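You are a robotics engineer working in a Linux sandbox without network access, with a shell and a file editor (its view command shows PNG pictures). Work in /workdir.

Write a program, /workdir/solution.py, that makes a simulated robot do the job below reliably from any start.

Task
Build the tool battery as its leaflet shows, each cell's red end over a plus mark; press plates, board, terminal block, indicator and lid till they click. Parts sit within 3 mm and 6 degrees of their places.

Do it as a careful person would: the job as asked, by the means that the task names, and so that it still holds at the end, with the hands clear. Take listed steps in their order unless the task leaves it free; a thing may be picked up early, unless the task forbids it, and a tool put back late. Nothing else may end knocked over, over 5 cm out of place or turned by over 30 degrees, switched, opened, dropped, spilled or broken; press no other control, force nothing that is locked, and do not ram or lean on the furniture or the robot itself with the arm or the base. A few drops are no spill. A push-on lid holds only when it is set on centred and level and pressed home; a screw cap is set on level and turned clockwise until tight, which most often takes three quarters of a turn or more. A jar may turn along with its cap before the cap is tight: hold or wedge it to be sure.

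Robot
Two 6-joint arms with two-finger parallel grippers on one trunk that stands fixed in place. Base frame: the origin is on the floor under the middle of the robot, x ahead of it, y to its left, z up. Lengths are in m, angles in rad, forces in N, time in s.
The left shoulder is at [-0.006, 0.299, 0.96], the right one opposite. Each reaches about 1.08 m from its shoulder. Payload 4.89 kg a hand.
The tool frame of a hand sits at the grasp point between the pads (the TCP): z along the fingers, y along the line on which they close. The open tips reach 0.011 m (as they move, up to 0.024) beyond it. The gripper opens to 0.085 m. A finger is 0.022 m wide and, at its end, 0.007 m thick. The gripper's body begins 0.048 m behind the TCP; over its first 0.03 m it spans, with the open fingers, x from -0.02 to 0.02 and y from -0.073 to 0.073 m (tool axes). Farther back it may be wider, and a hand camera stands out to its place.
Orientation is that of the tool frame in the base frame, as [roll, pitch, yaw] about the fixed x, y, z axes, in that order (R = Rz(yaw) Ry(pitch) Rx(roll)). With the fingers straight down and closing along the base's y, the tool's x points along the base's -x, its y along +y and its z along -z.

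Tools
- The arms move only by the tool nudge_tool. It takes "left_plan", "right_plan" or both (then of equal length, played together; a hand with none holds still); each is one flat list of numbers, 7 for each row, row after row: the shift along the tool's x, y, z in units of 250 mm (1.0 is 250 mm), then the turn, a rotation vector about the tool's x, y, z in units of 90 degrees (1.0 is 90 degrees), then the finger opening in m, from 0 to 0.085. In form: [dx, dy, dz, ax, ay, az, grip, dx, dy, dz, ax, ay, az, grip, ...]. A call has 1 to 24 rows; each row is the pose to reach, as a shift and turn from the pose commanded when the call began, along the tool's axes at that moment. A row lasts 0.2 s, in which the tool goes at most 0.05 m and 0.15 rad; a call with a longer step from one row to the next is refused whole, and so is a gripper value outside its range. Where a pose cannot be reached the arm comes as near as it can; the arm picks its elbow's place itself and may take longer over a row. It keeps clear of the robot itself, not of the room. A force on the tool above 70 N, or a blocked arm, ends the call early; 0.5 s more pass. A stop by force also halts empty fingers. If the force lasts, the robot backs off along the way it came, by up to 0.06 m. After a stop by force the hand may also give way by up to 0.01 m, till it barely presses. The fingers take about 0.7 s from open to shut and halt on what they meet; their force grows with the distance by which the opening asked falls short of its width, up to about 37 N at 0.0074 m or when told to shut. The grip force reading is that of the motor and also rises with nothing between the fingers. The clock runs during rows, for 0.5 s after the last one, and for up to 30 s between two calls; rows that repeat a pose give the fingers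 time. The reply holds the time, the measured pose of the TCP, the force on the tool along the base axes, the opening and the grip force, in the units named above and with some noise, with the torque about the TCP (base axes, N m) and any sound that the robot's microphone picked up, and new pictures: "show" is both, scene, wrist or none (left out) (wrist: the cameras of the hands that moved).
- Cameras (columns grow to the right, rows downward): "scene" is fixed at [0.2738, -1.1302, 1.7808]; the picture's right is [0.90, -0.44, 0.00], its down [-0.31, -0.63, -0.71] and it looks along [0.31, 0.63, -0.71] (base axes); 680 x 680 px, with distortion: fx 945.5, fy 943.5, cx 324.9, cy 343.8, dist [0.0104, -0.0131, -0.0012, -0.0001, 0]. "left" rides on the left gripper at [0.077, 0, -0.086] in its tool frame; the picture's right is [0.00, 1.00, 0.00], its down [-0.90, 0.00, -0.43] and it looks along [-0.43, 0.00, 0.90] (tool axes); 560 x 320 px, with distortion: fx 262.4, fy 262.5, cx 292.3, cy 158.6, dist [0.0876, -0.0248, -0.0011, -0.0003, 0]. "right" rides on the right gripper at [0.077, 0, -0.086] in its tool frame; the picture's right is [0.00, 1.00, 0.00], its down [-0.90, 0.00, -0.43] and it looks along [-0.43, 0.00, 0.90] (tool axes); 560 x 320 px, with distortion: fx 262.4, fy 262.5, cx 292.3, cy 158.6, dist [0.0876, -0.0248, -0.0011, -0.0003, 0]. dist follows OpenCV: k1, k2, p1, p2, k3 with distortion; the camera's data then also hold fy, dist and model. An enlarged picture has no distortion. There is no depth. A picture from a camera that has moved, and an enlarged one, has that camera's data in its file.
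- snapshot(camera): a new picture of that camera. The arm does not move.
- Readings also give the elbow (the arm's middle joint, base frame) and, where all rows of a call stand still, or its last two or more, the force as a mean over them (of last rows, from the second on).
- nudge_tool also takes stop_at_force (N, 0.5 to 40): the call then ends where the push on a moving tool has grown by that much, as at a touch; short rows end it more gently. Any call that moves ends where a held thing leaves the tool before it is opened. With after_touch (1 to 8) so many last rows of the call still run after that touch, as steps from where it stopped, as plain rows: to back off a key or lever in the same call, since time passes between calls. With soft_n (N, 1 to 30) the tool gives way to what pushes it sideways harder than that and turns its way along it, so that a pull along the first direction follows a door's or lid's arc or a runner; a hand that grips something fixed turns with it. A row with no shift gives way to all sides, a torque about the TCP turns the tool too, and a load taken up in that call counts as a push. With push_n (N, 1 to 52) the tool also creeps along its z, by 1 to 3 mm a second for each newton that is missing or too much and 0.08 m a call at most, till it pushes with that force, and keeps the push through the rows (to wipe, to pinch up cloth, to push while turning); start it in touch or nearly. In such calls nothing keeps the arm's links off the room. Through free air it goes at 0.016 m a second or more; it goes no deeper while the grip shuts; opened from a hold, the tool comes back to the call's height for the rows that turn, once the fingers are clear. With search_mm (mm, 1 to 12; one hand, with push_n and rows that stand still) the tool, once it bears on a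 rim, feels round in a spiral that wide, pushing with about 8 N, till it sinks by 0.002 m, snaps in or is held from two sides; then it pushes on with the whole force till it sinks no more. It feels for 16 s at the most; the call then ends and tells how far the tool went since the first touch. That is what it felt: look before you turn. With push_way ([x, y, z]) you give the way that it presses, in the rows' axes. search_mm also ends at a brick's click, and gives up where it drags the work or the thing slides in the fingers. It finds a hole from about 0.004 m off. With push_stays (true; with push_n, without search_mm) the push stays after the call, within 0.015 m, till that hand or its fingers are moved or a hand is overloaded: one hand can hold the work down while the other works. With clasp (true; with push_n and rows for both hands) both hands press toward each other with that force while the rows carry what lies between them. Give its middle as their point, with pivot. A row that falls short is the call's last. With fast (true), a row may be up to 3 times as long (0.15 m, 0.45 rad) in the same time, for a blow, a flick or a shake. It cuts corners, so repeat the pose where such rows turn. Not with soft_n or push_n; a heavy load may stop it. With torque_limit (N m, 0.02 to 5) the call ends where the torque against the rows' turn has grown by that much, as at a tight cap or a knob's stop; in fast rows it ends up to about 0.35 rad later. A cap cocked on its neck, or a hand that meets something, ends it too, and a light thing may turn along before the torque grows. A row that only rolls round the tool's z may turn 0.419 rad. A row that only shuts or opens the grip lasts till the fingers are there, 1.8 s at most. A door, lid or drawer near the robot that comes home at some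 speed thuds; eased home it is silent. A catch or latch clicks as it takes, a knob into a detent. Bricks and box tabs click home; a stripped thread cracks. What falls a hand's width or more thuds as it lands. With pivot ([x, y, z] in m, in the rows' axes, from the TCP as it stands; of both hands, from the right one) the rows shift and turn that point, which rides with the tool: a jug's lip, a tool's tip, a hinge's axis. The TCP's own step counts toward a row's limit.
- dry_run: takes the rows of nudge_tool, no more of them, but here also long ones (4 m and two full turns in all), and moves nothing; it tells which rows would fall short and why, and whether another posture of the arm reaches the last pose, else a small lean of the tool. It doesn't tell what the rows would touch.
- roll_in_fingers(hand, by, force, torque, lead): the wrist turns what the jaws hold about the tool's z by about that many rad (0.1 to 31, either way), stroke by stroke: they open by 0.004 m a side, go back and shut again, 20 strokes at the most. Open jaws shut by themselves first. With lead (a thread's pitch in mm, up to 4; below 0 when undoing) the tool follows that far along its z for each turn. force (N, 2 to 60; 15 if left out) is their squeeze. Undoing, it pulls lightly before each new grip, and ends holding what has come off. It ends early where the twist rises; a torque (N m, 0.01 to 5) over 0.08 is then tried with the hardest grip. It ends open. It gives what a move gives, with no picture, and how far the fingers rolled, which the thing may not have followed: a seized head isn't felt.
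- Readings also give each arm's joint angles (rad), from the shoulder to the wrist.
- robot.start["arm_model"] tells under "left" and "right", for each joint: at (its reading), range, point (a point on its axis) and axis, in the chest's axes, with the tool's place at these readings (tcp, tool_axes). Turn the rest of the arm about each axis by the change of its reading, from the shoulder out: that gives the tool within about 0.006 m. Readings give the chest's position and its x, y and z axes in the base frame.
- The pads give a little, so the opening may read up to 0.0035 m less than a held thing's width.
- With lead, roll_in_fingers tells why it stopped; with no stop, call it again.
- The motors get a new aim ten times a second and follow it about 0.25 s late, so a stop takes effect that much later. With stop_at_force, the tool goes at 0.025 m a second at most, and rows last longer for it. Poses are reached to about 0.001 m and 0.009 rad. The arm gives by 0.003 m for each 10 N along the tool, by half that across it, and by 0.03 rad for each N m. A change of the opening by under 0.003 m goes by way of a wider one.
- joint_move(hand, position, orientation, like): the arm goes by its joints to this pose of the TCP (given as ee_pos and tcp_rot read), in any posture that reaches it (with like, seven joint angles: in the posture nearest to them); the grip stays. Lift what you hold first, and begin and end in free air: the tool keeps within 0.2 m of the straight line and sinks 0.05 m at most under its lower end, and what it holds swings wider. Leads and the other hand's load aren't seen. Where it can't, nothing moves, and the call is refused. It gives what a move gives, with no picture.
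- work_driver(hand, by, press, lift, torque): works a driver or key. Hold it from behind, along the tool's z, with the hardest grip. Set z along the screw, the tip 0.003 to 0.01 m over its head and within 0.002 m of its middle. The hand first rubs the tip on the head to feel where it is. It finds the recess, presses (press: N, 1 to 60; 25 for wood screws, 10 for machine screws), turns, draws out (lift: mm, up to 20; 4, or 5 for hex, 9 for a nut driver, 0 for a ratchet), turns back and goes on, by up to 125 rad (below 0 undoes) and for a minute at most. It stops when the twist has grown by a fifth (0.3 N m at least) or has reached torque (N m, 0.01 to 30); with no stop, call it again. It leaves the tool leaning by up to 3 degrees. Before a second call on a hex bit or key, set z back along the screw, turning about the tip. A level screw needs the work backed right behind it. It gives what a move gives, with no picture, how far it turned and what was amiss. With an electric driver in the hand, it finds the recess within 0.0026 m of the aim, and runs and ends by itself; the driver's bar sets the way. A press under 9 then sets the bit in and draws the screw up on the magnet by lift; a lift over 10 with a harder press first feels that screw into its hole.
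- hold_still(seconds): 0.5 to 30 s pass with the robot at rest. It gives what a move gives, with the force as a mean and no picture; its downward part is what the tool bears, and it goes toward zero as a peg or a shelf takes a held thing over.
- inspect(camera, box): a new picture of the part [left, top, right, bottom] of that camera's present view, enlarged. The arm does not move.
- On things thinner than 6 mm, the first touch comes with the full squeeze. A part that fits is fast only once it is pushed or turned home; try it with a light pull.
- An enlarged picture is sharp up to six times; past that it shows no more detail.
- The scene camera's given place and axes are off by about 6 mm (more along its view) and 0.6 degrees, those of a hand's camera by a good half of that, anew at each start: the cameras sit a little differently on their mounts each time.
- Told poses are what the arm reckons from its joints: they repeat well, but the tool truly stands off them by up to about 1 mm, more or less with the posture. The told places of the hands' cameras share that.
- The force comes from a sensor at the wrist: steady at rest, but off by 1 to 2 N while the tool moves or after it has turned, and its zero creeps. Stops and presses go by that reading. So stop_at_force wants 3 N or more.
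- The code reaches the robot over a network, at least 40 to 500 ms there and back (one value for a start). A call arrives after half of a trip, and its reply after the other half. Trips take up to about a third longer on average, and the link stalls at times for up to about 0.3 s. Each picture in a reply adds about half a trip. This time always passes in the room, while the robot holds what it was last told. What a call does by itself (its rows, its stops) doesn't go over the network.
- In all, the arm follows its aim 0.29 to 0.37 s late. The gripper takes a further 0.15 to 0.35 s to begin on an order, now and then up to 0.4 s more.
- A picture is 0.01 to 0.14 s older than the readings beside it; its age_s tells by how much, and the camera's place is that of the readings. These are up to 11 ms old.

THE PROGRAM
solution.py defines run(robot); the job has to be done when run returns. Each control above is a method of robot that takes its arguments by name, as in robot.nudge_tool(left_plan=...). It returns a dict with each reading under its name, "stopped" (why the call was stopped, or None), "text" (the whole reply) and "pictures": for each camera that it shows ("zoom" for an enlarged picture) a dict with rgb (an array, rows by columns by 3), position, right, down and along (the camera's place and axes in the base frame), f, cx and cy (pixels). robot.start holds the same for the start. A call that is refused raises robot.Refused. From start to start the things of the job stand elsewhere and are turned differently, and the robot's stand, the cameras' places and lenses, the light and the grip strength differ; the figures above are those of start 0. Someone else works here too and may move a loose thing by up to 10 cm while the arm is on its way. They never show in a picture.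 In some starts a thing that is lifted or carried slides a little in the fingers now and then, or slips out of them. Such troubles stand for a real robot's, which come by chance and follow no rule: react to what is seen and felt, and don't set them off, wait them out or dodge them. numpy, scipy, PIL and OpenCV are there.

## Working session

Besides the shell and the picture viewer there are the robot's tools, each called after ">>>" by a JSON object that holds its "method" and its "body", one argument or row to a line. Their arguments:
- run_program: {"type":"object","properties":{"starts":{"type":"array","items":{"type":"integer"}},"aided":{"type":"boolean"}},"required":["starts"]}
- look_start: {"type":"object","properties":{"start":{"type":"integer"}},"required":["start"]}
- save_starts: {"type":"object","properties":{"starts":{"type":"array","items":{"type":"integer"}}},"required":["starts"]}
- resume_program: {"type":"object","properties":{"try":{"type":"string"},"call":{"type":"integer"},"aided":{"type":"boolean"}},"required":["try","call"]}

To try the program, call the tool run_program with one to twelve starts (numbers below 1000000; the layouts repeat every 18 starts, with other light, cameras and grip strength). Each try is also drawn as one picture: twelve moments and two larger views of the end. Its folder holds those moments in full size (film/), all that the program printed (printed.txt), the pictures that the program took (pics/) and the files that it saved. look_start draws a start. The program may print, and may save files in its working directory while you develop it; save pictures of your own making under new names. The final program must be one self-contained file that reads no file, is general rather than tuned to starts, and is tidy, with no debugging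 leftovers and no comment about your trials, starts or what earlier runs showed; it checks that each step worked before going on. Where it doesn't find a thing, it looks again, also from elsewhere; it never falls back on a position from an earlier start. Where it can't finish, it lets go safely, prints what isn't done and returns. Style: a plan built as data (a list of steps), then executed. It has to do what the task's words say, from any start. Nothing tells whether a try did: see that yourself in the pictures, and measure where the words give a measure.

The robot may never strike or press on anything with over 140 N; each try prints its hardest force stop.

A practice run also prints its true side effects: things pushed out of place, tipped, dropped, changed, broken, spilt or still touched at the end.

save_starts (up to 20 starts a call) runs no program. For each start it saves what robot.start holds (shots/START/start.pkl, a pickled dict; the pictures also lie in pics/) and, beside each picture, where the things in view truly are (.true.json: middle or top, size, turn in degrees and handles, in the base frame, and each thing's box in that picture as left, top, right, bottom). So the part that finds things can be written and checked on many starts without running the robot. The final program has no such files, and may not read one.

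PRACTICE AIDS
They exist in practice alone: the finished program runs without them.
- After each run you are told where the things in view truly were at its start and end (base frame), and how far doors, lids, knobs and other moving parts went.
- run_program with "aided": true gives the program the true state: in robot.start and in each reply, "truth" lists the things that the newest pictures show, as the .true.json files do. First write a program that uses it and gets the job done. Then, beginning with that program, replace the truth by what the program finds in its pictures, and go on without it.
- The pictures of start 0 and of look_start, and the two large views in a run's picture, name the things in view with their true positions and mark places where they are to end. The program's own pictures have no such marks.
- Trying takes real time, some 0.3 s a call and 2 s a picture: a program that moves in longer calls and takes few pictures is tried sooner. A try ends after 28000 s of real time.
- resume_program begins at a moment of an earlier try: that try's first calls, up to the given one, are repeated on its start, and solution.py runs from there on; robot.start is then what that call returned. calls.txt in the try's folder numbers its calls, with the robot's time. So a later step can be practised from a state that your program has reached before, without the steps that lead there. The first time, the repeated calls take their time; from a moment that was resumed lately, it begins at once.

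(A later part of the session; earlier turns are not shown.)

```bash
cd /workdir; cat src/p3*.py
```

```text
# ---------------------------------------------------------------- seeing

def tip_reach(gap):
    """How far the finger tips stand beyond the TCP at an opening."""
    return np.sqrt((57.2 * MM) ** 2 - (gap / 2 - 5.7 * MM) ** 2) - 32.9 * MM


def finger_boxes(gap):
    """The fingers and their links, in the tool frame."""
    half, tip = gap / 2 / MM, tip_reach(gap) / MM
    pieces = ((11, half, half + 7, tip - 20, tip), (11, half, half + 12, tip - 38, tip - 20),
              (14, half, half + 22, tip - 55, tip - 38), (20, min(half, 5 + half / 3), half + 31, -78, tip - 48),
              (20, 0, 38, -78, -56))
    return box_array([(-x, x, *sorted((side * y0, side * y1)), z0, z1)
                      for x, y0, y1, z0, z1 in pieces for side in (-1, 1)])


class Camera:
    """What is learnt of a hand camera: its error on the mount and its colour cast."""
    MOUNT = pose([0.0765, 0, -0.0858], np.column_stack([Y, unit([-0.9035, 0, -0.4286]), unit([-0.4286, 0, 0.9035])]))

    def __init__(self):
        self.error = np.eye(4)
        self.bench_colour = np.full(3, 125.0)

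    def balance(self, views):
        pixels = np.vstack([view.rgb[::4, ::4].reshape(-1, 3) for view in views]).astype(float)
        plain = np.ptp(pixels, axis=1) < 0.35 * pixels.max(1)
        self.bench_colour = np.median(pixels[plain], axis=0)


class View:
    """An enlarged picture of a hand camera."""

    def __init__(self, picture, camera, tool, gap):
        self.rgb, self.camera, self.tool = picture['rgb'], camera, tool
        self.fingers = grown(finger_boxes(gap), 0.8 * MM)
        self.focal, self.centre = picture['f'], np.array([picture['cx'], picture['cy']])
        self.soft = cv2.GaussianBlur(np.sqrt(self.rgb.astype(np.float32) + 5), (0, 0), 0.8)
        self.maps = {}

    @property
    def pose(self):
        return self.tool @ Camera.MOUNT @ self.camera.error

    @property
    def eye(self):
        return self.pose[:3, 3]

    def project(self, points):
        local = apply(inv(self.pose), points)
        return local[..., :2] / np.maximum(local[..., 2:], 0.01) * self.focal + self.centre

    def inside(self, pixels):
        rows, columns = self.rgb.shape[:2]
        return (pixels[..., 0] > 2) & (pixels[..., 1] > 2) & (pixels[..., 0] < columns - 3) & (pixels[..., 1] < rows - 3)

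    def shows(self, points, screens=()):
        """Which points lie in the picture, behind neither the fingers nor a screen (pose, boxes)."""
        seen = self.inside(self.project(points))
        for T, boxes in [(self.tool, self.fingers), *screens]:
            back = inv(T)
            seen[seen] = ~hidden(apply(back, points[seen]), apply(back, self.eye), boxes)
        return seen

    def pixel_size(self, point):
        return norm(point - self.eye) / self.focal

    def colours(self):
        if 'colours' not in self.maps:
            self.maps['colours'] = shade((self.soft ** 2 - 5) * 125 / self.camera.bench_colour)
        return self.maps['colours']

    def grain(self, blur):
        """The direction of the edges, as a doubled angle, spread over some pixels."""
        blur = max(0.5, round(2 * blur) / 2)
        if blur not in self.maps:
            gx, gy = (cv2.Sobel(self.soft, cv2.CV_32F, dx, 1 - dx, scale=0.125) for dx in (1, 0))
            xx, yy, xy = (gx * gx).sum(2), (gy * gy).sum(2), (gx * gy).sum(2)
            field = np.dstack([yy - xx, -2 * xy]) / (xx + yy + 0.2 ** 2)[..., None]
            self.maps[blur] = cv2.GaussianBlur(field, (0, 0), blur) * np.float32(np.hypot(1, blur / 2.5))
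        return self.maps[blur]

    def find_edges(self, points, ways, reach):
        """For each edge point: the nearest edge in the picture, its normal, and a weight."""
        pixels = self.project(points)
        along = unit(self.project(points + ways * MM) - pixels)
        normal = along[:, ::-1] * [1, -1]
        steps = span(reach + 1, 0.5)
        rays = pixels[:, None] + normal[:, None] * steps[:, None]
        profile = sum(sample(self.soft, rays + k * along[:, None]) for k in (-1.5, 0, 1.5)) / 3
        slope = norm(profile[:, 2:] - profile[:, :-2], axis=2)
        before, here, after, steps = slope[:, :-2], slope[:, 1:-1], slope[:, 2:], steps[2:-2]
        merit = here * (here > before) * (here >= after) * np.exp(-(steps / reach) ** 2)
        best = np.arange(len(points)), merit.argmax(1)
        a, b, c = before[best], here[best], after[best]
        offset = steps[best[1]] + np.clip(0.25 * (a - c) / np.minimum(a - 2 * b + c, -1e-6), -0.5, 0.5)
        return pixels + normal * offset[:, None], normal, np.minimum(b, 1) * (merit[best] > 0.12)


def sample(image, pixels):
    return cv2.remap(image, pixels.astype(np.float32), None, cv2.INTER_LINEAR, borderMode=cv2.BORDER_REPLICATE)


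def visible_outline(shape, T, view, screens=(), most=None):
    points, ways = shape.outline(apply(inv(T), view.eye))
    every = 1 if most is None else len(points) // most + 1
    points, ways = points[::every], ways[::every]
    seen = view.shows(apply(T, points), screens)
    return points[seen], ways[seen], len(points)


def agreement(shape, T, views, shifts=np.zeros((1, 3)), blur=0, screens=()):
    """How well the pictures bear out a part at T plus each shift: by edges, and by colours."""
    edges, shown, share = np.zeros(len(shifts)), 0, 0
    alike, counts = np.zeros((len(shifts), len(PAINT))), np.zeros(len(PAINT))
    for view in views:
        points, ways, total = visible_outline(shape, T, view, screens, 110 if len(shifts) > 1 else None)
        if len(points) < 0.15 * total + 1:
            continue
        points, ways = apply(T, points), ways @ T[:3, :3].T
        u, v = unit(view.project(points + ways * MM) - view.project(points)).T
        grain = sample(view.grain(blur / view.pixel_size(T[:3, 3])), view.project(points + shifts[:, None]))
        edges += grain[..., 0] @ (u * u - v * v) + grain[..., 1] @ (2 * u * v)
        shown, share = shown + len(points), share + len(points) / total
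        points, paints = shape.spots(apply(inv(T), view.eye), 200 if len(shifts) > 1 else 900)
        points = apply(T, points)
        seen = view.shows(points, screens)
        if seen.any():
            colours = sample(view.colours(), view.project(points[seen] + shifts[:, None]))
            member = np.eye(len(PAINT))[paints[seen]]
            fits = likeness(colours, np.array(list(PAINT.values()))[paints[seen]])
            apart = (paints[seen] == 0) * 0.85 * (1 - likeness(colours, np.array(PAINT[shape.key]))) ** 2
            alike += np.maximum(fits, apart) @ member
            counts += member.sum(0)
    weight = np.sqrt(counts) * ([0.7, 0] + [1] * (len(PAINT) - 2))
    return (edges / max(shown, 1) * min(1, share / 0.4),
            alike / np.maximum(counts, 1) @ weight / max(weight.sum(), 1))


def merit(*args, **options):
    edges, colours = agreement(*args, **options)
    return np.sqrt(np.maximum(edges, 0.02) * colours)


def search(shape, poses, views, shifts, blur, screens=()):
    """Each pose at its best shift, as (merit, pose), the best first."""
    found = []
    for T in poses:
        merits = merit(shape, T, views, shifts, blur, screens)
        found.append((merits.max(), moved(T, shifts[merits.argmax()])))
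    return sorted(found, key=lambda item: -item[0])


def robust_step(misfit, state, slack, scale):
    """One robust Gauss-Newton step; slack tells how far each unknown may stray from zero."""
    now, weight = misfit(state)
    free = np.flatnonzero(slack)
    slope = np.column_stack([(misfit(state + 1e-5 * np.eye(len(state))[k])[0] - now) / 1e-5 for k in free])
    prior, step = (1.5 / slack[free]) ** 2, np.zeros(len(free))
    for _ in range(10):
        w = weight / (1 + ((now + slope @ step) / scale) ** 2)
        step = -np.linalg.solve(slope.T @ (slope * w[:, None]) + np.diag(prior), slope.T @ (w * now) + prior * state[free])
    state = state.copy()
    state[free] += step
    return state


def edge_matches(shape, T, views, reach, screens=()):
    matches = []
    for view in views:
        points, ways, _ = visible_outline(shape, T, view, screens)
        if len(points) > 5:
            matches.append((view, points, *view.find_edges(apply(T, points), ways @ T[:3, :3].T, reach)))
    return matches


def edge_misfit(matches, T):
    return (np.concatenate([((view.project(apply(T, points)) - pixels) * normal).sum(1)
                            for view, points, pixels, normal, _ in matches]),
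            np.concatenate([match[4] for match in matches]))


ON_LEVEL = np.array([5 * MM, 5 * MM, 0, 0, 0, 5 * DEG])
ANY_WAY = np.array([5 * MM, 5 * MM, 5 * MM, 8 * DEG, 8 * DEG, 8 * DEG])


def refine(shape, T, views, slack=ON_LEVEL, screens=(), axes=None, reaches=(4, 3, 2, 2)):
    """Fits a part's edges to the pictures; it may shift and turn in the frame axes by slack."""
    axes = pose(apply(T, shape.middle)) if axes is None else axes

    def posed(state):
        return moved(T, axes[:3, :3] @ state[:3], axes[:3, :3] @ state[3:], axes[:3, 3])

    state = np.zeros(6)
    for reach in reaches:
        matches = edge_matches(shape, posed(state), views, reach, screens)
        if matches:
            state = robust_step(lambda s: edge_misfit(matches, posed(s)), state, slack, reach / 3)
    return posed(state)


def track(shape, T, views, reach=4 * MM, twist=4 * DEG, slack=ON_LEVEL, screens=()):
    """The best level fit of a part near where it is thought to be, as (merit, pose)."""
    step = reach / 4
    poses = [moved(T, spin=Z * a, about=apply(T, shape.middle)) for a in span(twist, min(twist, 1.5 * step / shape.radius))]
    T = search(shape, poses, views, lattice(reach, step), step / 2, screens)[0][1]
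    T = refine(shape, T, views, slack, screens)
    return merit(shape, T, views, screens=screens)[0], T


def track_freely(shape, T, views, screens=()):
    """The best fit of a part that may also lie higher or tilted; it takes views from several sides."""
    for step in (3 * MM, 3 * MM, 2 * MM, 2 * MM, MM):
        spins = np.vstack([0 * X, np.eye(3), -np.eye(3), 2 * np.eye(3), -2 * np.eye(3)]) * step / shape.radius
        poses = [moved(T, spin=spin, about=apply(T, shape.middle)) for spin in spins]
        T = search(shape, poses, views, np.array(list(product(span(2 * step, step), repeat=3))), step / 2, screens)[0][1]
    T = refine(shape, T, views, ANY_WAY, screens)
    if shape is CELL:
        side = unit(np.cross(Z, T[:3, 0]))
        T = pose(T[:3, 3], np.column_stack([T[:3, 0], side, np.cross(T[:3, 0], side)]))
    return merit(shape, T, views, screens=screens)[0], T


def track_held(shape, T, view, slid):
    """The best fit of a part in the fingers; one that has slid may also have swung about the closing line."""
    across, pads = view.tool[:3, 1], apply(view.tool, Z * 0.018)
    along = unit(np.cross(across, Z))
    axes = pose(pads, np.column_stack([along, across, np.cross(along, across)]))
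    starts = [T]
    for step in (2 * MM, MM) if slid else ():
        poses = [moved(starts[-1], spin=across * a, about=pads) for a in span(6, 1) * min(4 * DEG, step / shape.radius)]
        starts.append(search(shape, poses, [view], lattice(5 * step, step, along, Z), step / 3)[0][1])
    slack = np.array([4 * MM, MM, 3 * MM * slid, 0.3 * DEG * slid, 5 * DEG * slid, DEG])
    fits = [refine(shape, P, [view], slack, axes=axes, reaches=(6, 4, 3, 2, 2)) for P in starts[::2]]
    return max(((merit(shape, P, [view])[0] - 0.04 * k, P) for k, P in enumerate(fits)), key=lambda item: item[0])


def pixels_apart(shape, A, B, view):
    """How far a part's edges move across themselves in a picture from one pose to another."""
    points, ways, _ = visible_outline(shape, A, view)
    pixels = view.project(apply(A, points))
    normal = unit(view.project(apply(A, points + ways * MM)) - pixels)[:, ::-1] * [1, -1]
    return np.percentile(abs(((view.project(apply(B, points)) - pixels) * normal).sum(1)), 95) if len(points) else np.inf


def calibrate(camera, views, shell):
    """Finds the camera's error from several views of the empty shell; gives the shell's pose."""
    matches = []
    for view in views:
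        T = track(SHELL, shell, [view], 14 * MM, 3 * DEG)[1]
        lifts = [moved(T, unit(view.eye - T[:3, 3]) * by) for by in span(9 * MM, 3 * MM)]
        T = search(SHELL, lifts, [view], lattice(3 * MM, 0.75 * MM), 0.4 * MM)[0][1]
        T = refine(SHELL, T, [view], ANY_WAY, reaches=(5, 4, 3, 2))
        matches += edge_matches(SHELL, T, [view], 2)

    def misfit(state):
        camera.error = pose(state[:3], turn(state[3:6]))
        return edge_misfit(matches, moved(shell, state[6:9], state[9:]))

    slack = np.array([6 * MM] * 3 + [DEG] * 3 + [10 * MM, 10 * MM, 0.5 * MM, 0.1 * DEG, 0.1 * DEG, 3 * DEG])
    state = np.zeros(12)
    for scale in (20, 5, 2, 1, 1):
        state = robust_step(misfit, state, slack, scale)
    errors, weights = misfit(state)
    return moved(shell, state[6:9], state[9:]), np.median(abs(errors[weights > 0]))


def bench_grid(step, height):
    xs, ys = np.arange(*AREA[:2], step), np.arange(*AREA[2:], step)
    return np.stack([*np.meshgrid(xs, ys, indexing='ij'), np.full((len(xs), len(ys)), height)], -1)


def likely_spots(key, size, height, views, screens):
    """Points of the bench near which the pictures show a paint and some edges, the likeliest first."""
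    step = 3 * MM
    grid = bench_grid(step, height)
    sums = np.zeros((*grid.shape[:2], 3), np.float32)
    for view in views:
        pixels = view.project(grid)
        seen = view.shows(grid.reshape(-1, 3), screens).reshape(grid.shape[:2])
        alike = likeness(view.colours(), np.array(PAINT[key]))
        if key == 'white':
            bright = cv2.cvtColor(view.rgb, cv2.COLOR_RGB2GRAY)
            alike = alike * np.clip(8 * (bright / (cv2.medianBlur(bright, 121) + np.float32(1)) - 1.03), 0, 1)
        busy = cv2.GaussianBlur(norm(view.grain(0), axis=2), (0, 0), 2.5)
        sums += sample(np.dstack([alike * busy, alike, np.ones_like(busy)]), pixels) * seen[..., None]
    sums /= np.maximum(sums[..., 2:], 1)
    around = cv2.GaussianBlur(sums[..., 1], (0, 0), 4 * size / step)
    heat = cv2.GaussianBlur(sums[..., 0], (0, 0), size / step) * (1 - around) ** 2
    peaks = (heat == cv2.dilate(heat, np.ones((7, 7)))) & (heat > max(0.2 * heat.max(), 0.01))
    return grid[peaks][np.argsort(-heat[peaks])]


def find_at(shape, rest, spot, views, screens):
    """The best fit of a part that lies as in rest, turned any way, with its middle near a spot."""
    views = [view for view in views if view.shows(spot + lattice(0.03, 0.03), screens).any()]
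    T = moved(rest, (spot - apply(rest, shape.middle)) * [1, 1, 0])
    step = np.clip(shape.radius / 12, 2 * MM, 5 * MM)
    yaws = np.arange(0, 180 if shape.two_way and rest[2, 2] > 0.9 else 360, 10) * DEG
    if shape is LEAFLET:
        yaws = (span(24, 2) - 90) * DEG
    rough = search(shape, [moved(T, spin=Z * a, about=spot) for a in yaws], views, lattice(5 * step, step), step / 2, screens)
    if rough[0][0] < 0.3:
        return rough[0]
    return max((track(shape, T, views, 1.2 * step, 6 * DEG, screens=screens)
                for score, T in rough[:4] if score >= 0.75 * rough[0][0]), key=lambda item: item[0])
```

```bash
cd /workdir; cat src/p4*.py src/p5*.py
```

```text
# ---------------------------------------------------------------- the arms

class Trouble(Exception):
    """A step did not go as it should."""


GIVE = 0.6 * MM    # how far the arm yields for each newton
HAND_POINTS = box_points(box_array([(-42, 42, -42, 42, -290, -78), (-72, -42, -26, 26, -135, -70),
                                    (58, 108, -22, 22, -128, -76)]), 14 * MM)


@lru_cache(None)
def hand_points(gap):
    return np.vstack([box_points(finger_boxes(gap), 6 * MM), HAND_POINTS])


class Arm:
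    ROLL_LIMIT = 2.91

    def __init__(self, robot, side):
        self.robot, self.side, self.reply = robot, side, robot.start
        self.camera, self.lens = Camera(), robot.start['pictures'][side]
        self.aim, self.opening, self.clicks = self.pose, self.gap, 0
        model = robot.start['arm_model'][side]
        points, axes = np.array(model['point']), np.array(model['axis'])
        self.base = points[0] + robot.start['chest position']
        self.offset = (points[6] - points[0]) @ axes[1]
        self.length = sum(norm(np.cross(points[b] - points[a], axes[1])) for a, b in ((1, 3), (3, 4)))
        self.wrist = abs((points[6] - points[5]) @ axes[5])
        self.hand = abs((model['tcp'] - points[5]) @ axes[6])

    @property
    def pose(self):
        return pose(self.reply[f'{self.side}_ee_pos'],
                    Rotation.from_euler('xyz', self.reply[f'{self.side}_tcp_rot']).as_matrix())

    @property
    def gap(self):
        return float(np.clip(self.reply[f'{self.side}_finger_gap'], 0, 0.085))

    @property
    def force(self):
        return np.array(self.reply[f'{self.side}_ft_force'])

    def wrist_of(self, position, pointing):
        """The axis of the wrist's middle joint, and the end of the forearm from the shoulder."""
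        centre = position - self.hand * pointing - self.base
        heading = np.arctan2(centre[1], centre[0]) - np.arcsin(self.offset / max(norm(centre[:2]), 0.2))
        sideways = np.array([-np.sin(heading), np.cos(heading), 0])
        axis = unit(np.cross(pointing, sideways))
        return axis, centre - self.wrist * axis - self.offset * sideways

    def roll(self, T):
        axis = self.wrist_of(T[:3, 3], T[:3, 2])[0]
        return np.arctan2(np.cross(T[:3, 0], axis) @ T[:3, 2], -axis @ T[:3, 0])

    def spare(self, T):
        """How much farther the arm could stretch."""
        return self.length - norm(self.wrist_of(T[:3, 3], T[:3, 2])[1])

    def reaches(self, T, spare=3 * MM):
        forearm = self.base + self.wrist_of(T[:3, 3], T[:3, 2])[1]
        return self.spare(T) > spare and abs(self.roll(T)) < self.ROLL_LIMIT and forearm[2] > BENCH + 0.115

    def inward(self, point):
        return unit((self.base - point) * [1, 1, 0])

    def drawn_in(self, T, spare=5 * MM):
        """T, shifted toward the shoulder as far as it takes to reach it."""
        while self.spare(T) < spare:
            T = moved(T, self.inward(T[:3, 3]) * MM)
        return T

    def with_roll(self, position, pointing, roll):
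        x = -turn(pointing * roll) @ self.wrist_of(position, pointing)[0]
        return pose(position, np.column_stack([x, np.cross(pointing, x), pointing]))

    def between(self, A, B, step):
        """The rows' poses on the straight way from A to B, with the wrist turned within its range."""
        first, last, distance = self.roll(A), self.roll(B), norm(B[:3, 3] - A[:3, 3])
        count = int(max(distance / step, (abs(last - first) + angle(A[:3, 2], B[:3, 2])) / 0.135)) + 1
        while True:
            poses = [self.with_roll(A[:3, 3] * (1 - k) + B[:3, 3] * k, unit(A[:3, 2] * (1 - k) + B[:3, 2] * k),
                                    first * (1 - k) + last * k) for k in np.linspace(0, 1, count + 1)]
            if all(norm(turn_of(P[:3, :3].T @ Q[:3, :3])) < 0.138 for P, Q in zip(poses, poses[1:])):
                return poses[1:]
            count += 1

    def hear(self, reply):
        self.reply = {**self.reply, **reply}
        self.clicks += any(sound in reply['text'] for sound in ('snap', 'click'))

    def move(self, *goals, opening=None, step=0.04, rest=2, **options):
        """Goes through the poses; tells whether a touch ended the move."""
        self.opening = self.opening if opening is None else float(np.clip(opening, 0, 0.085))
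        poses = [P for A, B in zip((self.aim, *goals), goals) for P in self.between(A, B, step)]
        poses += [goals[-1] if goals else self.aim] * rest
        for first in range(0, len(poses), 24):
            start, batch = self.aim, poses[first:first + 24]
            rows = [[*(D[:3, 3] / 0.25), *(turn_of(D[:3, :3]) / (90 * DEG)), self.opening]
                    for D in (inv(start) @ P for P in batch)]
            self.hear(self.robot.nudge_tool(**{f'{self.side}_plan': np.ravel(rows).tolist()}, **options))
            self.aim, stopped = batch[-1], self.reply['stopped']
            short = self.pose[:3, 3] - self.aim[:3, 3]
            if stopped and 'as much as was asked' in stopped:
                way = unit(self.aim[:3, 3] - start[:3, 3])
                self.aim = moved(self.aim, way * (short @ way))
                return True
            if stopped or norm(short) > 5 * MM + GIVE * options.get('stop_at_force', 0):
                self.aim = self.pose
                raise Trouble(stopped.split(': ')[-1].split(';')[0] if stopped else f'the {self.side} arm fell short')
        if goals and not options:
            self.aim = moved(self.aim, 0.5 * short, 0.3 * turn_of(self.pose[:3, :3] @ self.aim[:3, :3].T))
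        return False

    def arrive(self, *goals, **options):
        """Ends a move with a little drop and twist, since the arm ignores very small changes."""
        T = goals[-1]
        before = self.drawn_in(moved(T, Z * 4 * MM, Z * np.copysign(2 * DEG, self.roll(T))), MM)
        self.move(*goals[:-1], before, T, **options)
        self.aim = pose(self.aim[:3, 3], self.pose[:3, :3])

    def feel(self, T, force=5, step=2.6 * MM):
        return self.move(T, step=step, rest=1, stop_at_force=force)

    def rise(self, height, step=0.02):
        self.move(self.drawn_in(moved(self.aim, Z * height), MM), step=step, rest=1)

    def set_fingers(self, opening):
        self.move(opening=opening, rest=3)

    def look(self, points):
        """An enlarged picture that holds the points."""
        lens, (rows, columns) = self.lens, self.lens['rgb'].shape[:2]
        local = apply(inv(self.pose @ Camera.MOUNT @ self.camera.error), points)
        slopes = np.clip(local[:, :2] / np.maximum(local[:, 2:], 0.02), -1.1, 1.1)
        spread = (slopes ** 2).sum(1, keepdims=True)
        k1, k2 = lens.get('dist', (0, 0))[:2]
        pixels = slopes * (1 + k1 * spread + k2 * spread ** 2) * lens['f'] + [lens['cx'], lens['cy']]
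        low = np.clip(pixels.min(0) - 12, 0, [columns - 90, rows - 60])
        high = np.clip(pixels.max(0) + 12, low + [60, 60], [columns, rows])
        self.hear(self.robot.inspect(camera=self.side, box=[int(v) for v in (*low, *high)]))
        return View(self.reply['pictures']['zoom'], self.camera, self.pose, self.gap)

    def viewpoint(self, point, distance, yaw=0, slope=86 * DEG):
        """A tool pose from which the camera sees a point clear of the fingers, as steeply as is in reach."""
        level = turn(Z * yaw) @ np.diag([-1.0, 1, -1])
        sight = level @ Camera.MOUNT[:3, :3] @ unit([0, -0.22, 1])
        back = level[:, 0] * np.cos(slope) + Z * np.sin(slope)
        for lean in np.arange(0, 1.5, 0.06):
            away = unit(back + lean * self.inward(point))
            axes = turn(swing(sight, -away)) @ level
            T = pose(point + away * distance - axes @ Camera.MOUNT[:3, 3], axes)
            if self.spare(T) > 12 * MM:
                break
        roll = np.clip(self.roll(T), -self.ROLL_LIMIT, self.ROLL_LIMIT)
        return self.drawn_in(self.with_roll(T[:3, 3], T[:3, 2], roll))


# ---------------------------------------------------------------- the plan

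@dataclass(frozen=True, eq=False)
class Step:
    """One part to set in. Heights are measured up from its seat."""
    name: str
    shape: Shape
    base: Shape           # the part that it is lined up with
    seat: np.ndarray      # its pose on that part
    entry: float          # where it first meets what guides it
    press: tuple          # the point of it that a finger tip may press, in millimetres
    clicks: bool = False


def cell_steps(layer, height, entry):
    """Five cells; the plus marks lie at the red plate in the first, third and fifth trough."""
    return [Step(f'{layer} cell {slot + 3}', CELL, SHELL, at(22 * slot, 0, height, 90 if slot % 2 else -90), entry, (0, 0, 9))
            for slot in range(-2, 3)]


PLAN = [
    Step('red plate', RED_PLATE, SHELL, at(0, -35.3, 3.8), 19 * MM, (0, 0, 39), clicks=True),
    Step('blue plate', BLUE_PLATE, SHELL, at(0, 35.3, 3.8, 180), 19 * MM, (0, 0, 39), clicks=True),
    *cell_steps('lower', 12.8, 39 * MM),
    Step('spacer', SPACER, SHELL, at(0, 0, 17), 26 * MM, (0, 0, 7)),
    *cell_steps('upper', 33.4, 18.5 * MM),
    Step('cover', COVER, SHELL, at(0, 0, 37), 6 * MM, (-7, 0, 8)),
    Step('board', BOARD, COVER, at(-7, 0, 8), 9.5 * MM, (-2, 0, 15), clicks=True),
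    Step('catch', CATCH, COVER, at(45, 0, 8), 9.5 * MM, (0, 0, 25)),
    Step('indicator', INDICATOR, BOARD, at(-26, 0, 2), 5 * MM, (0, 0, 19), clicks=True),
    Step('terminal block', TERMINAL, BOARD, at(22, 0, 2), 5 * MM, (0, 0, 26), clicks=True),
    Step('lid', LID, SHELL, at(0, 0, 22), 23.5 * MM, (-9, 0, 43), clicks=True),
]


@dataclass(frozen=True, eq=False)
class Grip:
    """A way to hold a part: the point between the finger tips, and the axis and width that they span."""
    tips: np.ndarray
    across: np.ndarray
    width: float
    cost: float

    def tool(self, side, lean):
        """The tool's pose on the part, leaning about the line on which the fingers close."""
        y = side * self.across
        z = turn(y * lean) @ -Z
        tips = self.tips + Z * 11 * MM * abs(np.sin(lean))
        return pose(tips - z * tip_reach(self.width), np.column_stack([np.cross(y, z), y, z]))


def grip(x, y, z, across, width, cost=0):
    return Grip(np.array([x, y, z]) * MM, across, width * MM, cost)


def block_grips(shape, *heights):
    return [grip(0, 0, z, axis, shape.size @ axis / MM, cost + abs(z - heights[0]) / 4)
            for axis, cost in ((X, 0), (Y, 0.6)) for z in heights]


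PLATE_GRIPS = [grip(x, 0, 24, Y, 4, abs(x) / 10) for x in (0, -12, 12, -24, 24, -36, 36)]
GRIPS = {
    RED_PLATE: PLATE_GRIPS,
    BLUE_PLATE: PLATE_GRIPS,
    CELL: [grip(x, 0, z, Y, 18, abs(x) / 4 + 6.5 + z) for x in (0, -12, 12) for z in (-6.5, -3)],
    SPACER: [grip(0, 0, 8.8, X, 25)],
    COVER: [grip(x, 0, 9.6, Y, 52, abs(x) / 8) for x in (0, -18, 15)],
    BOARD: [grip(-2, 0, 5, Y, 22)],
    CATCH: block_grips(CATCH, 11, 14),
    INDICATOR: block_grips(INDICATOR, 7, 10),
    TERMINAL: block_grips(TERMINAL, 12, 15),
    LID: [grip(1, 0, 44.6, Y, 50)],
}
# Further grips, good enough to bring a part nearer or to stand it up.
ROUGH_GRIPS = {
    RED_PLATE: [],
    BLUE_PLATE: [],
    CELL: [grip(x, 0, -3, Y, 18, 5) for x in (-26, 26)] + [grip(0, 0, -3, X, 65, 4), grip(0, 0, 1.5, Y, 18, 30)],
    SPACER: [grip(x, 0, 2, Y, 65, abs(x) / 15) for x in (0, -22, 22, -33, 33, -42, 42)]
    + [grip(0, y, 8.8, X, 25, 1 + abs(y) / 10) for y in (-16, 16)],
    COVER: [grip(-28, 0, 9.6, Y, 52, 4)] + [grip(-43.7, 0, 9.6, X, 2.6, 6)],
    BOARD: [grip(-2, 0, 7.5, X, 21.4, 3)],
    CATCH: block_grips(CATCH, 2.5),
    INDICATOR: block_grips(INDICATOR, 2.5),
    TERMINAL: block_grips(TERMINAL, 2.5),
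    LID: [grip(x, 0, 44.6, Y, 50, 1) for x in (-9, 19)] + [grip(5, y, 44.2, X, 59, 5) for y in (-15, 15)],
}
```

```bash
cd /workdir; cat src/p6*.py
```

```text
# ---------------------------------------------------------------- what lies where

@dataclass(eq=False)
class Part:
    shape: Shape
    pose: np.ndarray
    built: bool = False

    @property
    def middle(self):
        return apply(self.pose, self.shape.middle)

    @property
    def corners(self):
        return apply(self.pose, self.shape.corners)

    @property
    def top(self):
        return self.corners[:, 2].max()

    @property
    def bottom(self):
        return self.corners[:, 2].min()

    @property
    def bulk(self):
        return LEAFLET_BULK if self.shape is LEAFLET else self.shape.solids


STOCK = {LEAFLET: 1, SHELL: 1, LID: 1, COVER: 1, RED_PLATE: 1, BLUE_PLATE: 1, SPACER: 1, BOARD: 1,
         CELL: 10, CATCH: 1, TERMINAL: 1, INDICATOR: 1}
HOLDERS = {CELL: RACK_BULK, RED_PLATE: STAND_BULK, BLUE_PLATE: STAND_BULK}
PLATES, BLOCKS = (RED_PLATE, BLUE_PLATE), (CATCH, INDICATOR, TERMINAL)


def rest_of(shape):
    height = {RED_PLATE: STAND_HEIGHT, BLUE_PLATE: STAND_HEIGHT, CELL: RACK_HEIGHT}.get(shape, 0)
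    return LEAFLET_REST if shape is LEAFLET else pose(Z * height)


def lying(shape, spin=(0, 0, 0)):
    """The pose of a part that is turned so and lies at height zero."""
    T = pose(axes=turn(spin))
    return moved(T, -Z * apply(T, shape.corners)[:, 2].min())


def rests_of(shape):
    """The ways in which a part may lie on the bench."""
    spins = (X, -X, Y, -Y, 2 * X) if shape in BLOCKS else (X, -X) if shape in PLATES else ()
    return [lying(shape)] + [lying(shape, spin * 90 * DEG) for spin in spins]


def better_rests(part):
    """Upright, or a quarter turn nearer to it."""
    return [rest for rest in rests_of(part.shape) if abs(rest[2, 2] - min(1, part.pose[2, 2] + 1)) < 0.5]


class Bench:
    def __init__(self):
        self.parts, self.fixtures, self.height, self.extent = [], [], BENCH, None

    def part(self, shape):
        return next(part for part in self.parts if part.shape is shape)

    @property
    def pack(self):
        return [part for part in self.parts if part.built]

    def shift_pack(self, member, T):
        change = T @ inv(member.pose)
        for part in self.pack:
            part.pose = change @ part.pose

    def screens(self, but=None):
        screens = [(part.pose, part.bulk) for part in self.parts
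                   if part is not but and (but is None or norm(part.middle - but.middle) < 0.2)]
        if but and but.shape in PLATES and not but.built:
            screens.append((but.pose, STAND_BULK))
        return screens

    def clearance(self, T, points, but=None):
        """How far some points that ride with T stay from the bench and the parts."""
        points = apply(T, points)
        near = [(part.pose, part.bulk) for part in self.parts
                if part is not but and (part.shape is LEAFLET or norm(part.middle - T[:3, 3]) < 0.15 + part.shape.radius)]
        near += [(P, boxes) for P, boxes in self.fixtures if norm(P[:3, 3] - T[:3, 3]) < 0.12]
        return min([points[:, 2].min() - self.height] + [box_distance(apply(inv(P), points), boxes) for P, boxes in near])

    def missing(self, shape):
        return STOCK[shape] - sum(part.shape is shape for part in self.parts)

    def find(self, shape, views, rests=None, askew=False):
        """Adds the missing parts of a shape that the pictures show, lying as in one of the rests."""
        wanted, screens, found = self.missing(shape), self.screens(), []
        size = min(np.sort(shape.size)[1] / 2.2, shape.radius / 3)

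        def doubt(T):
            level = np.isclose(abs(T[2, :3]).max(), 1, atol=1e-7)
            return 0 if not rests else 0.05 * (1 - T[2, 2]) + 0.03 * (not level)

        def ranked(fits):
            fits = [fit for fit in fits if all(norm(apply(fit[1], shape.middle) - other.middle) > 0.012 for other in self.parts)]
            return sorted(fits, key=lambda fit: doubt(fit[1]) - fit[0])

        for rest in rests or [rest_of(shape)] if wanted else ():
            rest = moved(rest, Z * self.height)
            for spot in likely_spots(shape.key, size, apply(rest, shape.middle)[2], views, screens)[:wanted + (3 if rests else 8)]:
                found.append(find_at(shape, rest, spot, views, screens))
                if wanted == 1 and found[-1][0] > 0.64 and ranked(found[-1:]):
                    break
        found = ranked(found)
        if askew:
            found = ranked(found + [track_freely(shape, T, views, screens) for _, T in found[:4]])
        if rests and found: note('find', shape.name, *[v for f in found[:3] for v in f])
        for score, T in found:
            part = Part(shape, T)
            if wanted and score > 0.47 and all(norm(part.middle - other.middle) > 0.012 for other in self.parts):
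                self.parts.append(part)
                wanted -= 1

    def revise(self, views):
        """Forgets the loose parts that have left their places, and finds them anew."""
        for part in [part for part in self.parts if not part.built and part.shape is not LEAFLET]:
            screens = self.screens(part)
            showing = [view for view in views if view.shows(part.corners).all()]
            if showing:
                score, part.pose = track(part.shape, part.pose, showing, screens=screens)
                if score < 0.45:
                    note('gone', part.shape.name, score)
                    self.parts.remove(part)
        for shape in list(STOCK)[2:]:
            heights = (0, 6, 14, 24, 34, 44) if shape is CELL else (0, 10, 24)
            self.find(shape, views, [moved(rest, Z * z * MM) for z in heights for rest in rests_of(shape)], askew=True)

    def take_stock(self):
        """Notes the racks and the stand under the parts, and the stretch of bench that the parts span."""
        self.fixtures = [(part.pose, HOLDERS[part.shape]) for part in self.parts if part.shape in HOLDERS]
        corners = np.vstack([part.corners for part in self.parts if part.shape is not LEAFLET])
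        self.extent = np.stack([corners.min(0), corners.max(0)])

    def free_places(self, part, rests):
        """Poses in which a part would lie on bare bench, the best first."""
        step = 3 * MM
        grid = bench_grid(step, self.height)
        bare = ((grid > self.extent[0] - 0.012) & (grid < self.extent[1] + 0.012))[..., :2].all(-1).astype(np.uint8)
        for T, boxes in self.fixtures + [(other.pose, other.bulk) for other in self.parts if other is not part]:
            cells = (apply(T, box_points(boxes, 1)) - grid[0, 0]) / step
            cv2.fillConvexPoly(bare, cv2.convexHull(np.round(cells[:, 1::-1]).astype(np.int32)), 0)
        room = cv2.distanceTransform(bare, cv2.DIST_L2, 5) * step
        every = 3 if part.shape.radius > 0.05 else 7
        spots, places = grid[::every, ::every][room[::every, ::every] > 0.025], []
        for rest, yaw in product(rests, np.arange(0, 360, 15) * DEG):
            middle = apply(rest, part.shape.middle)
            T = moved(rest, -middle * [1, 1, 0], Z * yaw, middle)
            cells = (spots[:, None] + apply(T, box_points(part.shape.bounds, 0.016)) - grid[0, 0]) / step
            margin = sample(room, cells[..., 1::-1]).min(1)
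            cost = 0.03 * norm(spots - (part.middle + self.part(SHELL).middle) / 2, axis=1) - np.minimum(margin, 0.025)
            places += [(cost[k], moved(T, spots[k])) for k in np.flatnonzero(margin > 7 * MM)]
        return [T for _, T in sorted(places, key=lambda item: item[0])]


# ---------------------------------------------------------------- choosing a hold

PLAY = 3.5 * MM    # by how much the fingers open to let go inside the pack
MOST_FALL = {CELL: 19 * MM}


@dataclass(eq=False)
class Hold:
    """The tool's pose on a part, the width held, how wide the fingers come in, and the part's goal."""
    tool: np.ndarray
    width: float
    opening: float
    goal: np.ndarray
    looks: np.ndarray = None    # how the part looked in the fingers, as a pose in the tool frame

    def matches(self, gap):
        return gap > 1.2 * MM and -3.6 * MM < gap - self.width < 1.8 * MM


def workable(arm, T, lift):
    return T[2, 2] < -0.62 and arm.reaches(T) and arm.reaches(moved(T, Z * lift))


def holds(arm, bench, part, grips, leans):
    """The ways in which the arm can take a part as it lies, the best first."""
    options, up = [], part.pose[2, :3]
    for g, side, lean in product(grips, (1, -1), leans):
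        tool = g.tool(side, lean)
        lowest = (tool[:3, 3] + tool[:3, 2] * tip_reach(g.width)) @ up - 11 * MM * abs(tool[:3, 0] @ up)
        if up[2] < 0.7:
            tool = moved(tool, up * max(0, (part.shape.corners @ up).min() + 2.5 * MM - lowest))
        T = part.pose @ tool
        if workable(arm, T, 12 * MM):
            options.append((g.cost + angle(T[:3, 2], -Z) / (3 * DEG) + 0.1 * abs(arm.roll(T)), tool, g.width))
    options.sort(key=lambda item: item[0])
    for play, margin in ((10 * MM, 1.8 * MM), (5 * MM, 0.3 * MM)):
        for _, tool, width in options:
            if bench.clearance(part.pose @ tool, hand_points(width + play), part) > margin:
                yield tool, width, width + play


def release_height(bench, part, T, width):
    """How far above T the fingers have to open, for want of room."""
    points = hand_points(width + PLAY)
    return next((z for z in np.arange(0, 0.025, 1.5 * MM) if bench.clearance(moved(T, Z * z), points, part) > 0.8 * MM), 1)


def hold_for_seat(arm, bench, part, step, most=28):
    """A hold by which the part can go straight to its seat, or None."""
    if part.pose[2, 2] < 0.7:
        return None
    seat = bench.part(step.base).pose @ step.seat
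    seats = [seat, seat @ at(0, 0, 0, 180)][:1 + part.shape.two_way]
    leans = span(8 if part.shape is CELL else most, 4) * DEG
    for tool, width, opening in holds(arm, bench, part, GRIPS[part.shape], leans):
        for goal in sorted(seats, key=lambda goal: abs(arm.roll(goal @ tool))):
            T = goal @ tool
            if workable(arm, T, step.entry + 4 * MM) and release_height(bench, part, T, width) <= MOST_FALL.get(part.shape, 0):
                return Hold(tool, width, opening, goal)
    return None


def hold_for_place(arm, builder, bench, part, step):
    """A hold that takes the part to a free place, from where the builder can set it in, or None."""
    leans = span(48 if part.pose[2, 2] > 0.7 else 180, 4) * DEG
    options = list(islice(holds(arm, bench, part, GRIPS[part.shape] + ROUGH_GRIPS[part.shape], leans), 120))
    here, places = part.pose, bench.free_places(part, better_rests(part)) if options else []
    for most, goal in product((0, 28), places[:1500]):
        if most == 0 and builder.spare(builder.with_roll(goal[:3, 3] + Z * 0.08, -Z, 0)) < 0.01:
            continue
        for tool, width, opening in options:
            T = goal @ tool
            if workable(arm, T, 0.03) and bench.clearance(T, hand_points(opening), part) > 1.8 * MM:
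                part.pose = goal
                onward = goal[2, 2] < 0.7 or hold_for_seat(builder, bench, part, step, most)
                part.pose = here
                if onward:
                    return Hold(tool, width, opening, goal)
                break
    return None
```

```bash
cd /workdir; cat src/p7*.py
```

```text
# ---------------------------------------------------------------- the job

SURVEY = [(0.68, -0.58), (0.68, -0.28), (0.68, 0.02), (0.93, 0.02), (0.93, -0.28), (0.93, -0.58)]
TRAVEL = BENCH + 0.125
NUDGES = np.array([(0, 0), (1, 0), (-1, 0), (0, 1), (0, -1), (1, 1), (-1, -1), (1, -1), (-1, 1)]) * 1.1


class Job:
    def __init__(self, robot):
        self.arm, self.helper, self.bench = Arm(robot, 'right'), Arm(robot, 'left'), Bench()
        self.in_hand = None

    # ------------------------------------------------------------ getting about

    def travel(self, arm, T, opening=None):
        """Takes the empty hand to T above the parts, and round the leaflet."""
        points = hand_points(0.085)[::3]

        def route(pull):
            ends = [arm.drawn_in(moved(P, Z * max(0, TRAVEL - P[2, 3]))) for P in (arm.aim, T)]
            return [ends[0], *(moved(P, pull * arm.inward(P[:3, 3])) for P in ends if pull), ends[1]]

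        def room(pull):
            poses = [P for A, B in zip(route(pull), route(pull)[1:]) for P in arm.between(A, B, 0.04)]
            return min(0.012, *(self.bench.clearance(P, points) for P in poses))

        pull = 0 if room(0) == 0.012 else max((0, 0.04, 0.08, 0.12), key=room)
        arm.move(*route(pull), T, opening=opening)

    def park(self, arm):
        self.travel(arm, arm.with_roll(arm.base + [0.39, 0, 0.14], -Z, 0))

    # ------------------------------------------------------------ looking

    def wide_view(self, point, distance, yaw=0, slope=86):
        arm = self.arm
        self.travel(arm, arm.viewpoint(point, distance, yaw * DEG, slope * DEG), 0.085)
        return arm.look(apply(arm.pose @ Camera.MOUNT, np.array([[-0.64, -0.54, 1], [0.64, 0.17, 1]])))

    def sweep(self):
        return [self.wide_view(np.array([x, y, BENCH]), 0.42) for x, y in SURVEY]

    def survey(self):
        arm, bench = self.arm, self.bench
        self.park(self.helper)
        views = self.sweep()
        arm.camera.balance(views)
        bench.find(SHELL, views)
        shell, close = bench.part(SHELL), []
        for yaw, slope, distance in ((-110, 80, 0.22), (-70, 60, 0.24), (0, 55, 0.22), (80, 65, 0.24), (130, 80, 0.3)):
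            self.travel(arm, arm.viewpoint(shell.middle, distance, yaw * DEG, slope * DEG))
            close.append(arm.look(shell.corners))
        shell.pose, misfit = calibrate(arm.camera, close, shell.pose)
        shell.pose = moved(shell.pose, spin=swing(shell.pose[:3, 2], Z), about=shell.middle)
        shell.built, bench.height = True, shell.pose[2, 3]
        note('calib', misfit, arm.camera.error, shell.pose)
        for shape in STOCK:
            bench.find(shape, views)
        bench.take_stock()
        note('found', len(bench.parts), *[v for p in bench.parts if p.shape is not CELL for v in (p.shape.name, p.pose)])

    def hunt(self, point):
        """Looks round a point from three sides for whatever has left its place."""
        point = np.array([*point[:2], self.bench.height])
        views = [self.wide_view(point, 0.36, yaw, slope) for yaw, slope in ((-80, 68), (0, 75), (80, 68))]
        self.bench.revise(views)
        for view in views:
            note('hunt', view=view, items=[(p.shape, p.pose) for p in self.bench.parts])

    def overlook(self, part, axes, opening):
        arm = self.arm
        self.travel(arm, arm.drawn_in(pose(part.middle - axes @ [0.012, 0, 0.115], axes), 8 * MM), opening)
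        return arm.look(part.corners)

    def measure(self, part, view, reach=3 * MM, twist=2 * DEG):
        """Updates a part's pose from a picture."""
        score, T = track(part.shape, part.pose, [view], reach, twist, screens=self.bench.screens(part))
        note(' see', part.shape.name, score, inv(part.pose) @ T, view=view, items=[(part.shape, T)])
        if score < 0.42:
            raise Trouble(f'the {part.shape.name} is not where it was')
        if part.shape is SHELL:
            self.bench.shift_pack(part, T)
        part.pose = T

    # ------------------------------------------------------------ handling

    def seat(self, step):
        return self.bench.part(step.base).pose @ step.seat

    def off_seat(self, step, part):
        """How far a part lies from a step's seat: sideways, upward, and turned."""
        D = inv(self.seat(step)) @ part.pose
        shift = apply(D, part.shape.middle) - part.shape.middle
        turns = [norm(turn_of(D[:3, :3] @ turn(Z * np.pi * k))) for k in range(1 + part.shape.two_way)]
        return norm(shift[:2]), shift[2], min(turns)

    def in_seat(self, step, part):
        aside, up, turned = self.off_seat(step, part)
        return aside < 2.5 * MM and abs(up) < 2.5 * MM and turned < 5 * DEG

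    def choose(self, step):
        """The loose part for a step: one that lies on the pack, else one that the wrist can turn only this way round."""
        arm, bench = self.arm, self.bench
        loose = [part for part in bench.parts if part.shape is step.shape and not part.built]
        if not loose:
            raise Trouble(f'no {step.shape.name} is in sight')
        flipped = replace(step, seat=step.seat @ at(0, 0, 0, 180))

        def rank(part):
            distance = norm((part.middle - bench.part(SHELL).middle)[:2])
            return (distance > 0.07, not hold_for_seat(arm, bench, part, step),
                    bool(hold_for_seat(arm, bench, part, flipped)), distance)

        return min(loose, key=rank) if loose[1:] else loose[0]

    def take(self, arm, part, hold):
        """Looks at a part once more, grips it and checks the width between the fingers."""
        if arm is self.arm:
            view = self.overlook(part, (part.pose @ hold.tool)[:3, :3], hold.opening)
        else:
            self.travel(self.arm, self.arm.viewpoint(part.middle, 0.26))
            view = self.arm.look(part.corners)
        self.measure(part, view, 6 * MM, 6 * DEG)
        tool = part.pose @ hold.tool
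        above = arm.drawn_in(moved(tool, Z * (part.top + 4 * MM - apply(tool, hand_points(hold.opening))[:, 2].min())), 2 * MM)
        if arm is not self.arm:
            self.park(self.arm)
            self.travel(arm, moved(above, Z * 4 * MM), hold.opening)
        arm.arrive(above)
        arm.feel(tool, 5, 4 * MM)
        if norm(arm.pose[:3, 3] - tool[:3, 3]) > 3 * MM:
            raise Trouble(f'something is in the way at the {part.shape.name}')
        arm.set_fingers(0)
        note(' gap', arm.gap * 1e3, arm.force, inv(tool) @ arm.pose)
        if not hold.matches(arm.gap):
            arm.set_fingers(hold.opening)
            raise Trouble(f'the fingers did not get the {part.shape.name}')
        missed = (inv(part.pose) @ arm.pose - hold.tool)[:3, 3]
        hold.tool = moved(hold.tool, missed * (1 - abs(hold.tool[:3, 1])))
        self.in_hand = arm, hold, part.pose
        part.pose = arm.pose @ inv(hold.tool)

    def size_up(self, part, hold):
        """Measures a freshly gripped part in the fingers."""
        view = self.arm.look(part.corners)
        score, T = track(part.shape, part.pose, [view], 3 * MM, DEG)
        score, T = track_held(part.shape, T, view, slid=False)
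        looks = track_held(part.shape, T, view, slid=True)[1]
        note(' got', score, inv(part.pose) @ T, inv(T) @ looks, view=view, items=[(part.shape, T), (part.shape, looks)])
        if score < 0.4:
            raise Trouble(f'the {part.shape.name} sits wrongly in the fingers')
        part.pose, hold.tool, hold.looks = T, inv(T) @ view.tool, inv(view.tool) @ looks

    def mind_slide(self, part, hold):
        """Looks whether the held part has slid since the last look, and allows for it."""
        view = self.arm.look(apply(self.arm.pose @ inv(hold.tool), part.shape.corners))
        before = view.tool @ hold.looks
        score, now = track_held(part.shape, before, view, slid=True)
        apart = pixels_apart(part.shape, before, now, view)
        note(' hand', score, 'px', apart, inv(before) @ now, view=view, items=[(part.shape, before), (part.shape, now)])
        if score < 0.4:
            raise Trouble(f'the {part.shape.name} has slid too far in the fingers')
        if apart > 1:
            hold.tool, hold.looks = hold.tool @ hold.looks @ inv(now) @ view.tool, inv(view.tool) @ now
        part.pose = view.tool @ inv(hold.tool)
        return apart > 1

    def carry(self, arm, part, hold, T):
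        """Lifts the held part just clear of what lies on its way, and brings the tool to T from above."""
        start, hang = arm.aim, arm.aim[2, 3] - min(part.bottom, apply(arm.aim, hand_points(hold.opening))[:, 2].min())
        line = np.linspace(start[:2, 3], T[:2, 3], 30)
        tops = [other.top for other in self.bench.parts if other is not part and other.shape is not LEAFLET
                and norm(line - other.middle[:2], axis=1).min() < other.shape.radius + part.shape.radius + 0.03]
        height = max(T[2, 3], max([self.bench.height + 0.02, part.bottom, *tops]) + 0.012 + hang)
        arm.move(arm.drawn_in(moved(start, Z * 12 * MM), MM), step=6 * MM, rest=0)
        arm.move(*(arm.drawn_in(moved(P, Z * (height - P[2, 3]))) for P in (start, T)), arm.drawn_in(T, 2 * MM), step=0.025)
        part.pose = arm.pose @ inv(hold.tool)

    def let_go(self, arm, part, hold, play):
        part.pose, self.in_hand = arm.pose @ inv(hold.tool), None
        arm.set_fingers(hold.width + play)
        arm.rise(0.03, 0.015)

    def set_down(self, arm, part, hold):
        tool = hold.goal @ hold.tool
        self.carry(arm, part, hold, moved(tool, Z * 0.028))
        arm.feel(moved(tool, -Z * 3 * MM), 3, 3 * MM)
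        note(' down', inv(tool) @ arm.pose, arm.force)
        self.let_go(arm, part, hold, hold.opening - hold.width)

    def bring(self, part, step):
        """Moves a part that can't be set in as it lies to a free place, with whichever arm can."""
        for arm in (self.arm, self.helper):
            hold = hold_for_place(arm, self.arm, self.bench, part, step)
            if hold:
                note(' bring', arm.side, hold.tool, hold.goal)
                self.take(arm, part, hold)
                self.set_down(arm, part, hold)
                part.pose = hold.goal
                if arm is self.helper:
                    self.park(arm)
                return
        raise Trouble(f'neither hand can take the {part.shape.name} as it lies')

    def line_up(self, step, part, hold):
        """Hovers over the pack, or beside it with a part that would hide it, and measures the seat anew."""
        arm, bench = self.arm, self.bench
        base = bench.part(step.base)
        seat = inv(base.pose) @ hold.goal
        clear = max(other.top for other in bench.pack) + 0.012 - Part(part.shape, hold.goal).bottom
        hover = moved(hold.goal @ hold.tool, Z * clear)
        if part.shape in (SPACER, COVER, LID):
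            hover = moved(hover, hover[:3, 1] * 0.085 * np.sign(hover[:3, 1] @ arm.inward(hover[:3, 3])))
        self.carry(arm, part, hold, hover)
        self.mind_slide(part, hold)
        self.measure(base, arm.look(base.corners))
        hold.goal = base.pose @ seat
        arm.move(arm.drawn_in(moved(hold.goal @ hold.tool, Z * clear)), step=0.025, rest=0)

    def set_in(self, step, part, hold):
        """Lowers the part into its seat; where it meets a rim, it tries again a little to one side."""
        arm, height = self.arm, step.entry
        for nudge in NUDGES:
            goal = hold.goal @ at(*nudge, 0)
            for _ in range(3):
                release = min(release_height(self.bench, part, hold.goal @ hold.tool, hold.width), 0.022)
                arm.arrive(moved(goal @ hold.tool, Z * (max(height, release) + 4 * MM)), step=0.015)
                if not self.mind_slide(part, hold):
                    break
            tool = goal @ hold.tool
            touched = arm.feel(moved(tool, Z * (release or -4 * MM)))
            height = arm.pose[2, 3] - tool[2, 3]
            note(' in', touched, release * 1e3, inv(hold.goal) @ arm.pose @ inv(hold.tool), arm.force, arm.clicks)
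            if arm.clicks or height < release + 2.2 * MM:
                break
            arm.rise(4 * MM)
        else:
            raise Trouble(f'the {step.name} does not go in')
        if step.clicks and not release:
            self.push_home(tool)
        self.ease()
        self.let_go(arm, part, hold, PLAY)
        part.pose = hold.goal

    def push_home(self, tool):
        arm = self.arm
        for force in (12, 22, 34):
            if not arm.clicks:
                touched = arm.feel(moved(tool, -Z * (2 * MM + GIVE * force)), force)
                note(' push', force, touched, inv(tool) @ arm.pose, arm.force, arm.clicks)

    def ease(self):
        """Takes back a push that is still on."""
        arm = self.arm
        if arm.force[2] > 3:
            arm.rise(max(MM, arm.pose[2, 3] - arm.aim[2, 3] - MM))
            note(' eased', arm.force)

    def press(self, step, part):
        """Presses a part that lies in its seat with the shut finger tips."""
        arm = self.arm
        point = apply(self.seat(step), np.array(step.press) * MM) + Z * tip_reach(0)
        tools = [pose(point, (self.seat(step) @ at(0, 0, 0, yaw))[:3, :3] * [1, -1, -1]) for yaw in (90, -90)]
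        tool = min(tools, key=lambda T: abs(arm.roll(T)))
        self.travel(arm, moved(tool, Z * (part.top - point[2] + 0.032)), 0)
        arm.feel(moved(tool, -Z * 5 * MM), 6)
        note(' press', inv(tool) @ arm.pose, arm.force, arm.clicks)
        if step.clicks and arm.pose[2, 3] - tool[2, 3] < 5 * MM:
            self.push_home(tool)
        self.ease()
        arm.rise(0.02)

    def check(self, step, part):
        """Looks whether the part lies in its seat."""
        arm, bench = self.arm, self.bench
        shell, base = bench.part(SHELL), bench.part(step.base)
        pack = Part(SHELL, moved(shell.pose, Z * (part.top - shell.top)))
        view = self.overlook(pack, arm.with_roll(shell.middle, -Z, arm.roll(arm.aim))[:3, :3], 0.085)
        for member in dict.fromkeys((shell, base, part)):
            self.measure(member, view)
        note(' off', *np.array(self.off_seat(step, part)) / [MM, MM, DEG])
        if not self.in_seat(step, part):
            raise Trouble(f'the {step.name} is not in its seat')
        if step.clicks and not arm.clicks:
            raise Trouble(f'the {step.name} has not clicked')

    def attempt(self, step):
        arm, bench = self.arm, self.bench
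        part = self.sought = self.choose(step)
        aside, up, turned = self.off_seat(step, part)
        if aside < 3 * MM and turned < 15 * DEG and not self.pressed:
            self.pressed = True
            self.press(step, part)
            part.pose = self.seat(step)
        else:
            self.pressed = False
            while not (hold := hold_for_seat(arm, bench, part, step)):
                self.bring(part, step)
            note(' hold', hold.tool)
            self.take(arm, part, hold)
            self.size_up(part, hold)
            self.line_up(step, part, hold)
            self.set_in(step, part, hold)
            if step.clicks and not arm.clicks:
                self.press(step, part)
        self.check(step, part)
        part.built = True

    def recover(self, step):
        """Empties the hands, and finds out where things now lie."""
        bench, part = self.bench, self.sought
        point = part.middle if part else None
        if self.in_hand:
            arm, hold, hold.goal = self.in_hand
            note(' recover', arm.pose, arm.gap * 1e3, extra(arm))
            if hold.matches(arm.gap):
                self.set_down(arm, part, hold)
            point, self.in_hand = arm.pose[:3, 3], None
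        if self.helper.aim[2, 3] < TRAVEL + 0.1:
            self.park(self.helper)
        self.arm.rise(0.03)
        if part:
            bench.parts.remove(part)
            self.hunt(point)
        if bench.missing(step.shape):
            bench.revise(self.sweep())

    def do(self, step):
        self.arm.clicks, self.pressed = 0, False
        for _ in range(5):
            try:
                self.sought = None
                return self.attempt(step)
            except Trouble as trouble:
                print(f'{step.name}: {str(trouble)[-80:]}')
                note('TROUBLE', step.name, trouble, f'call{_calls[0]}')
                self.recover(step)
        raise SystemExit


def run(robot):
    job = Job(robot)
    job.survey()
    for step in PLAN:
        note('==', step.name, job.arm.reply['time'])
        job.do(step)
```

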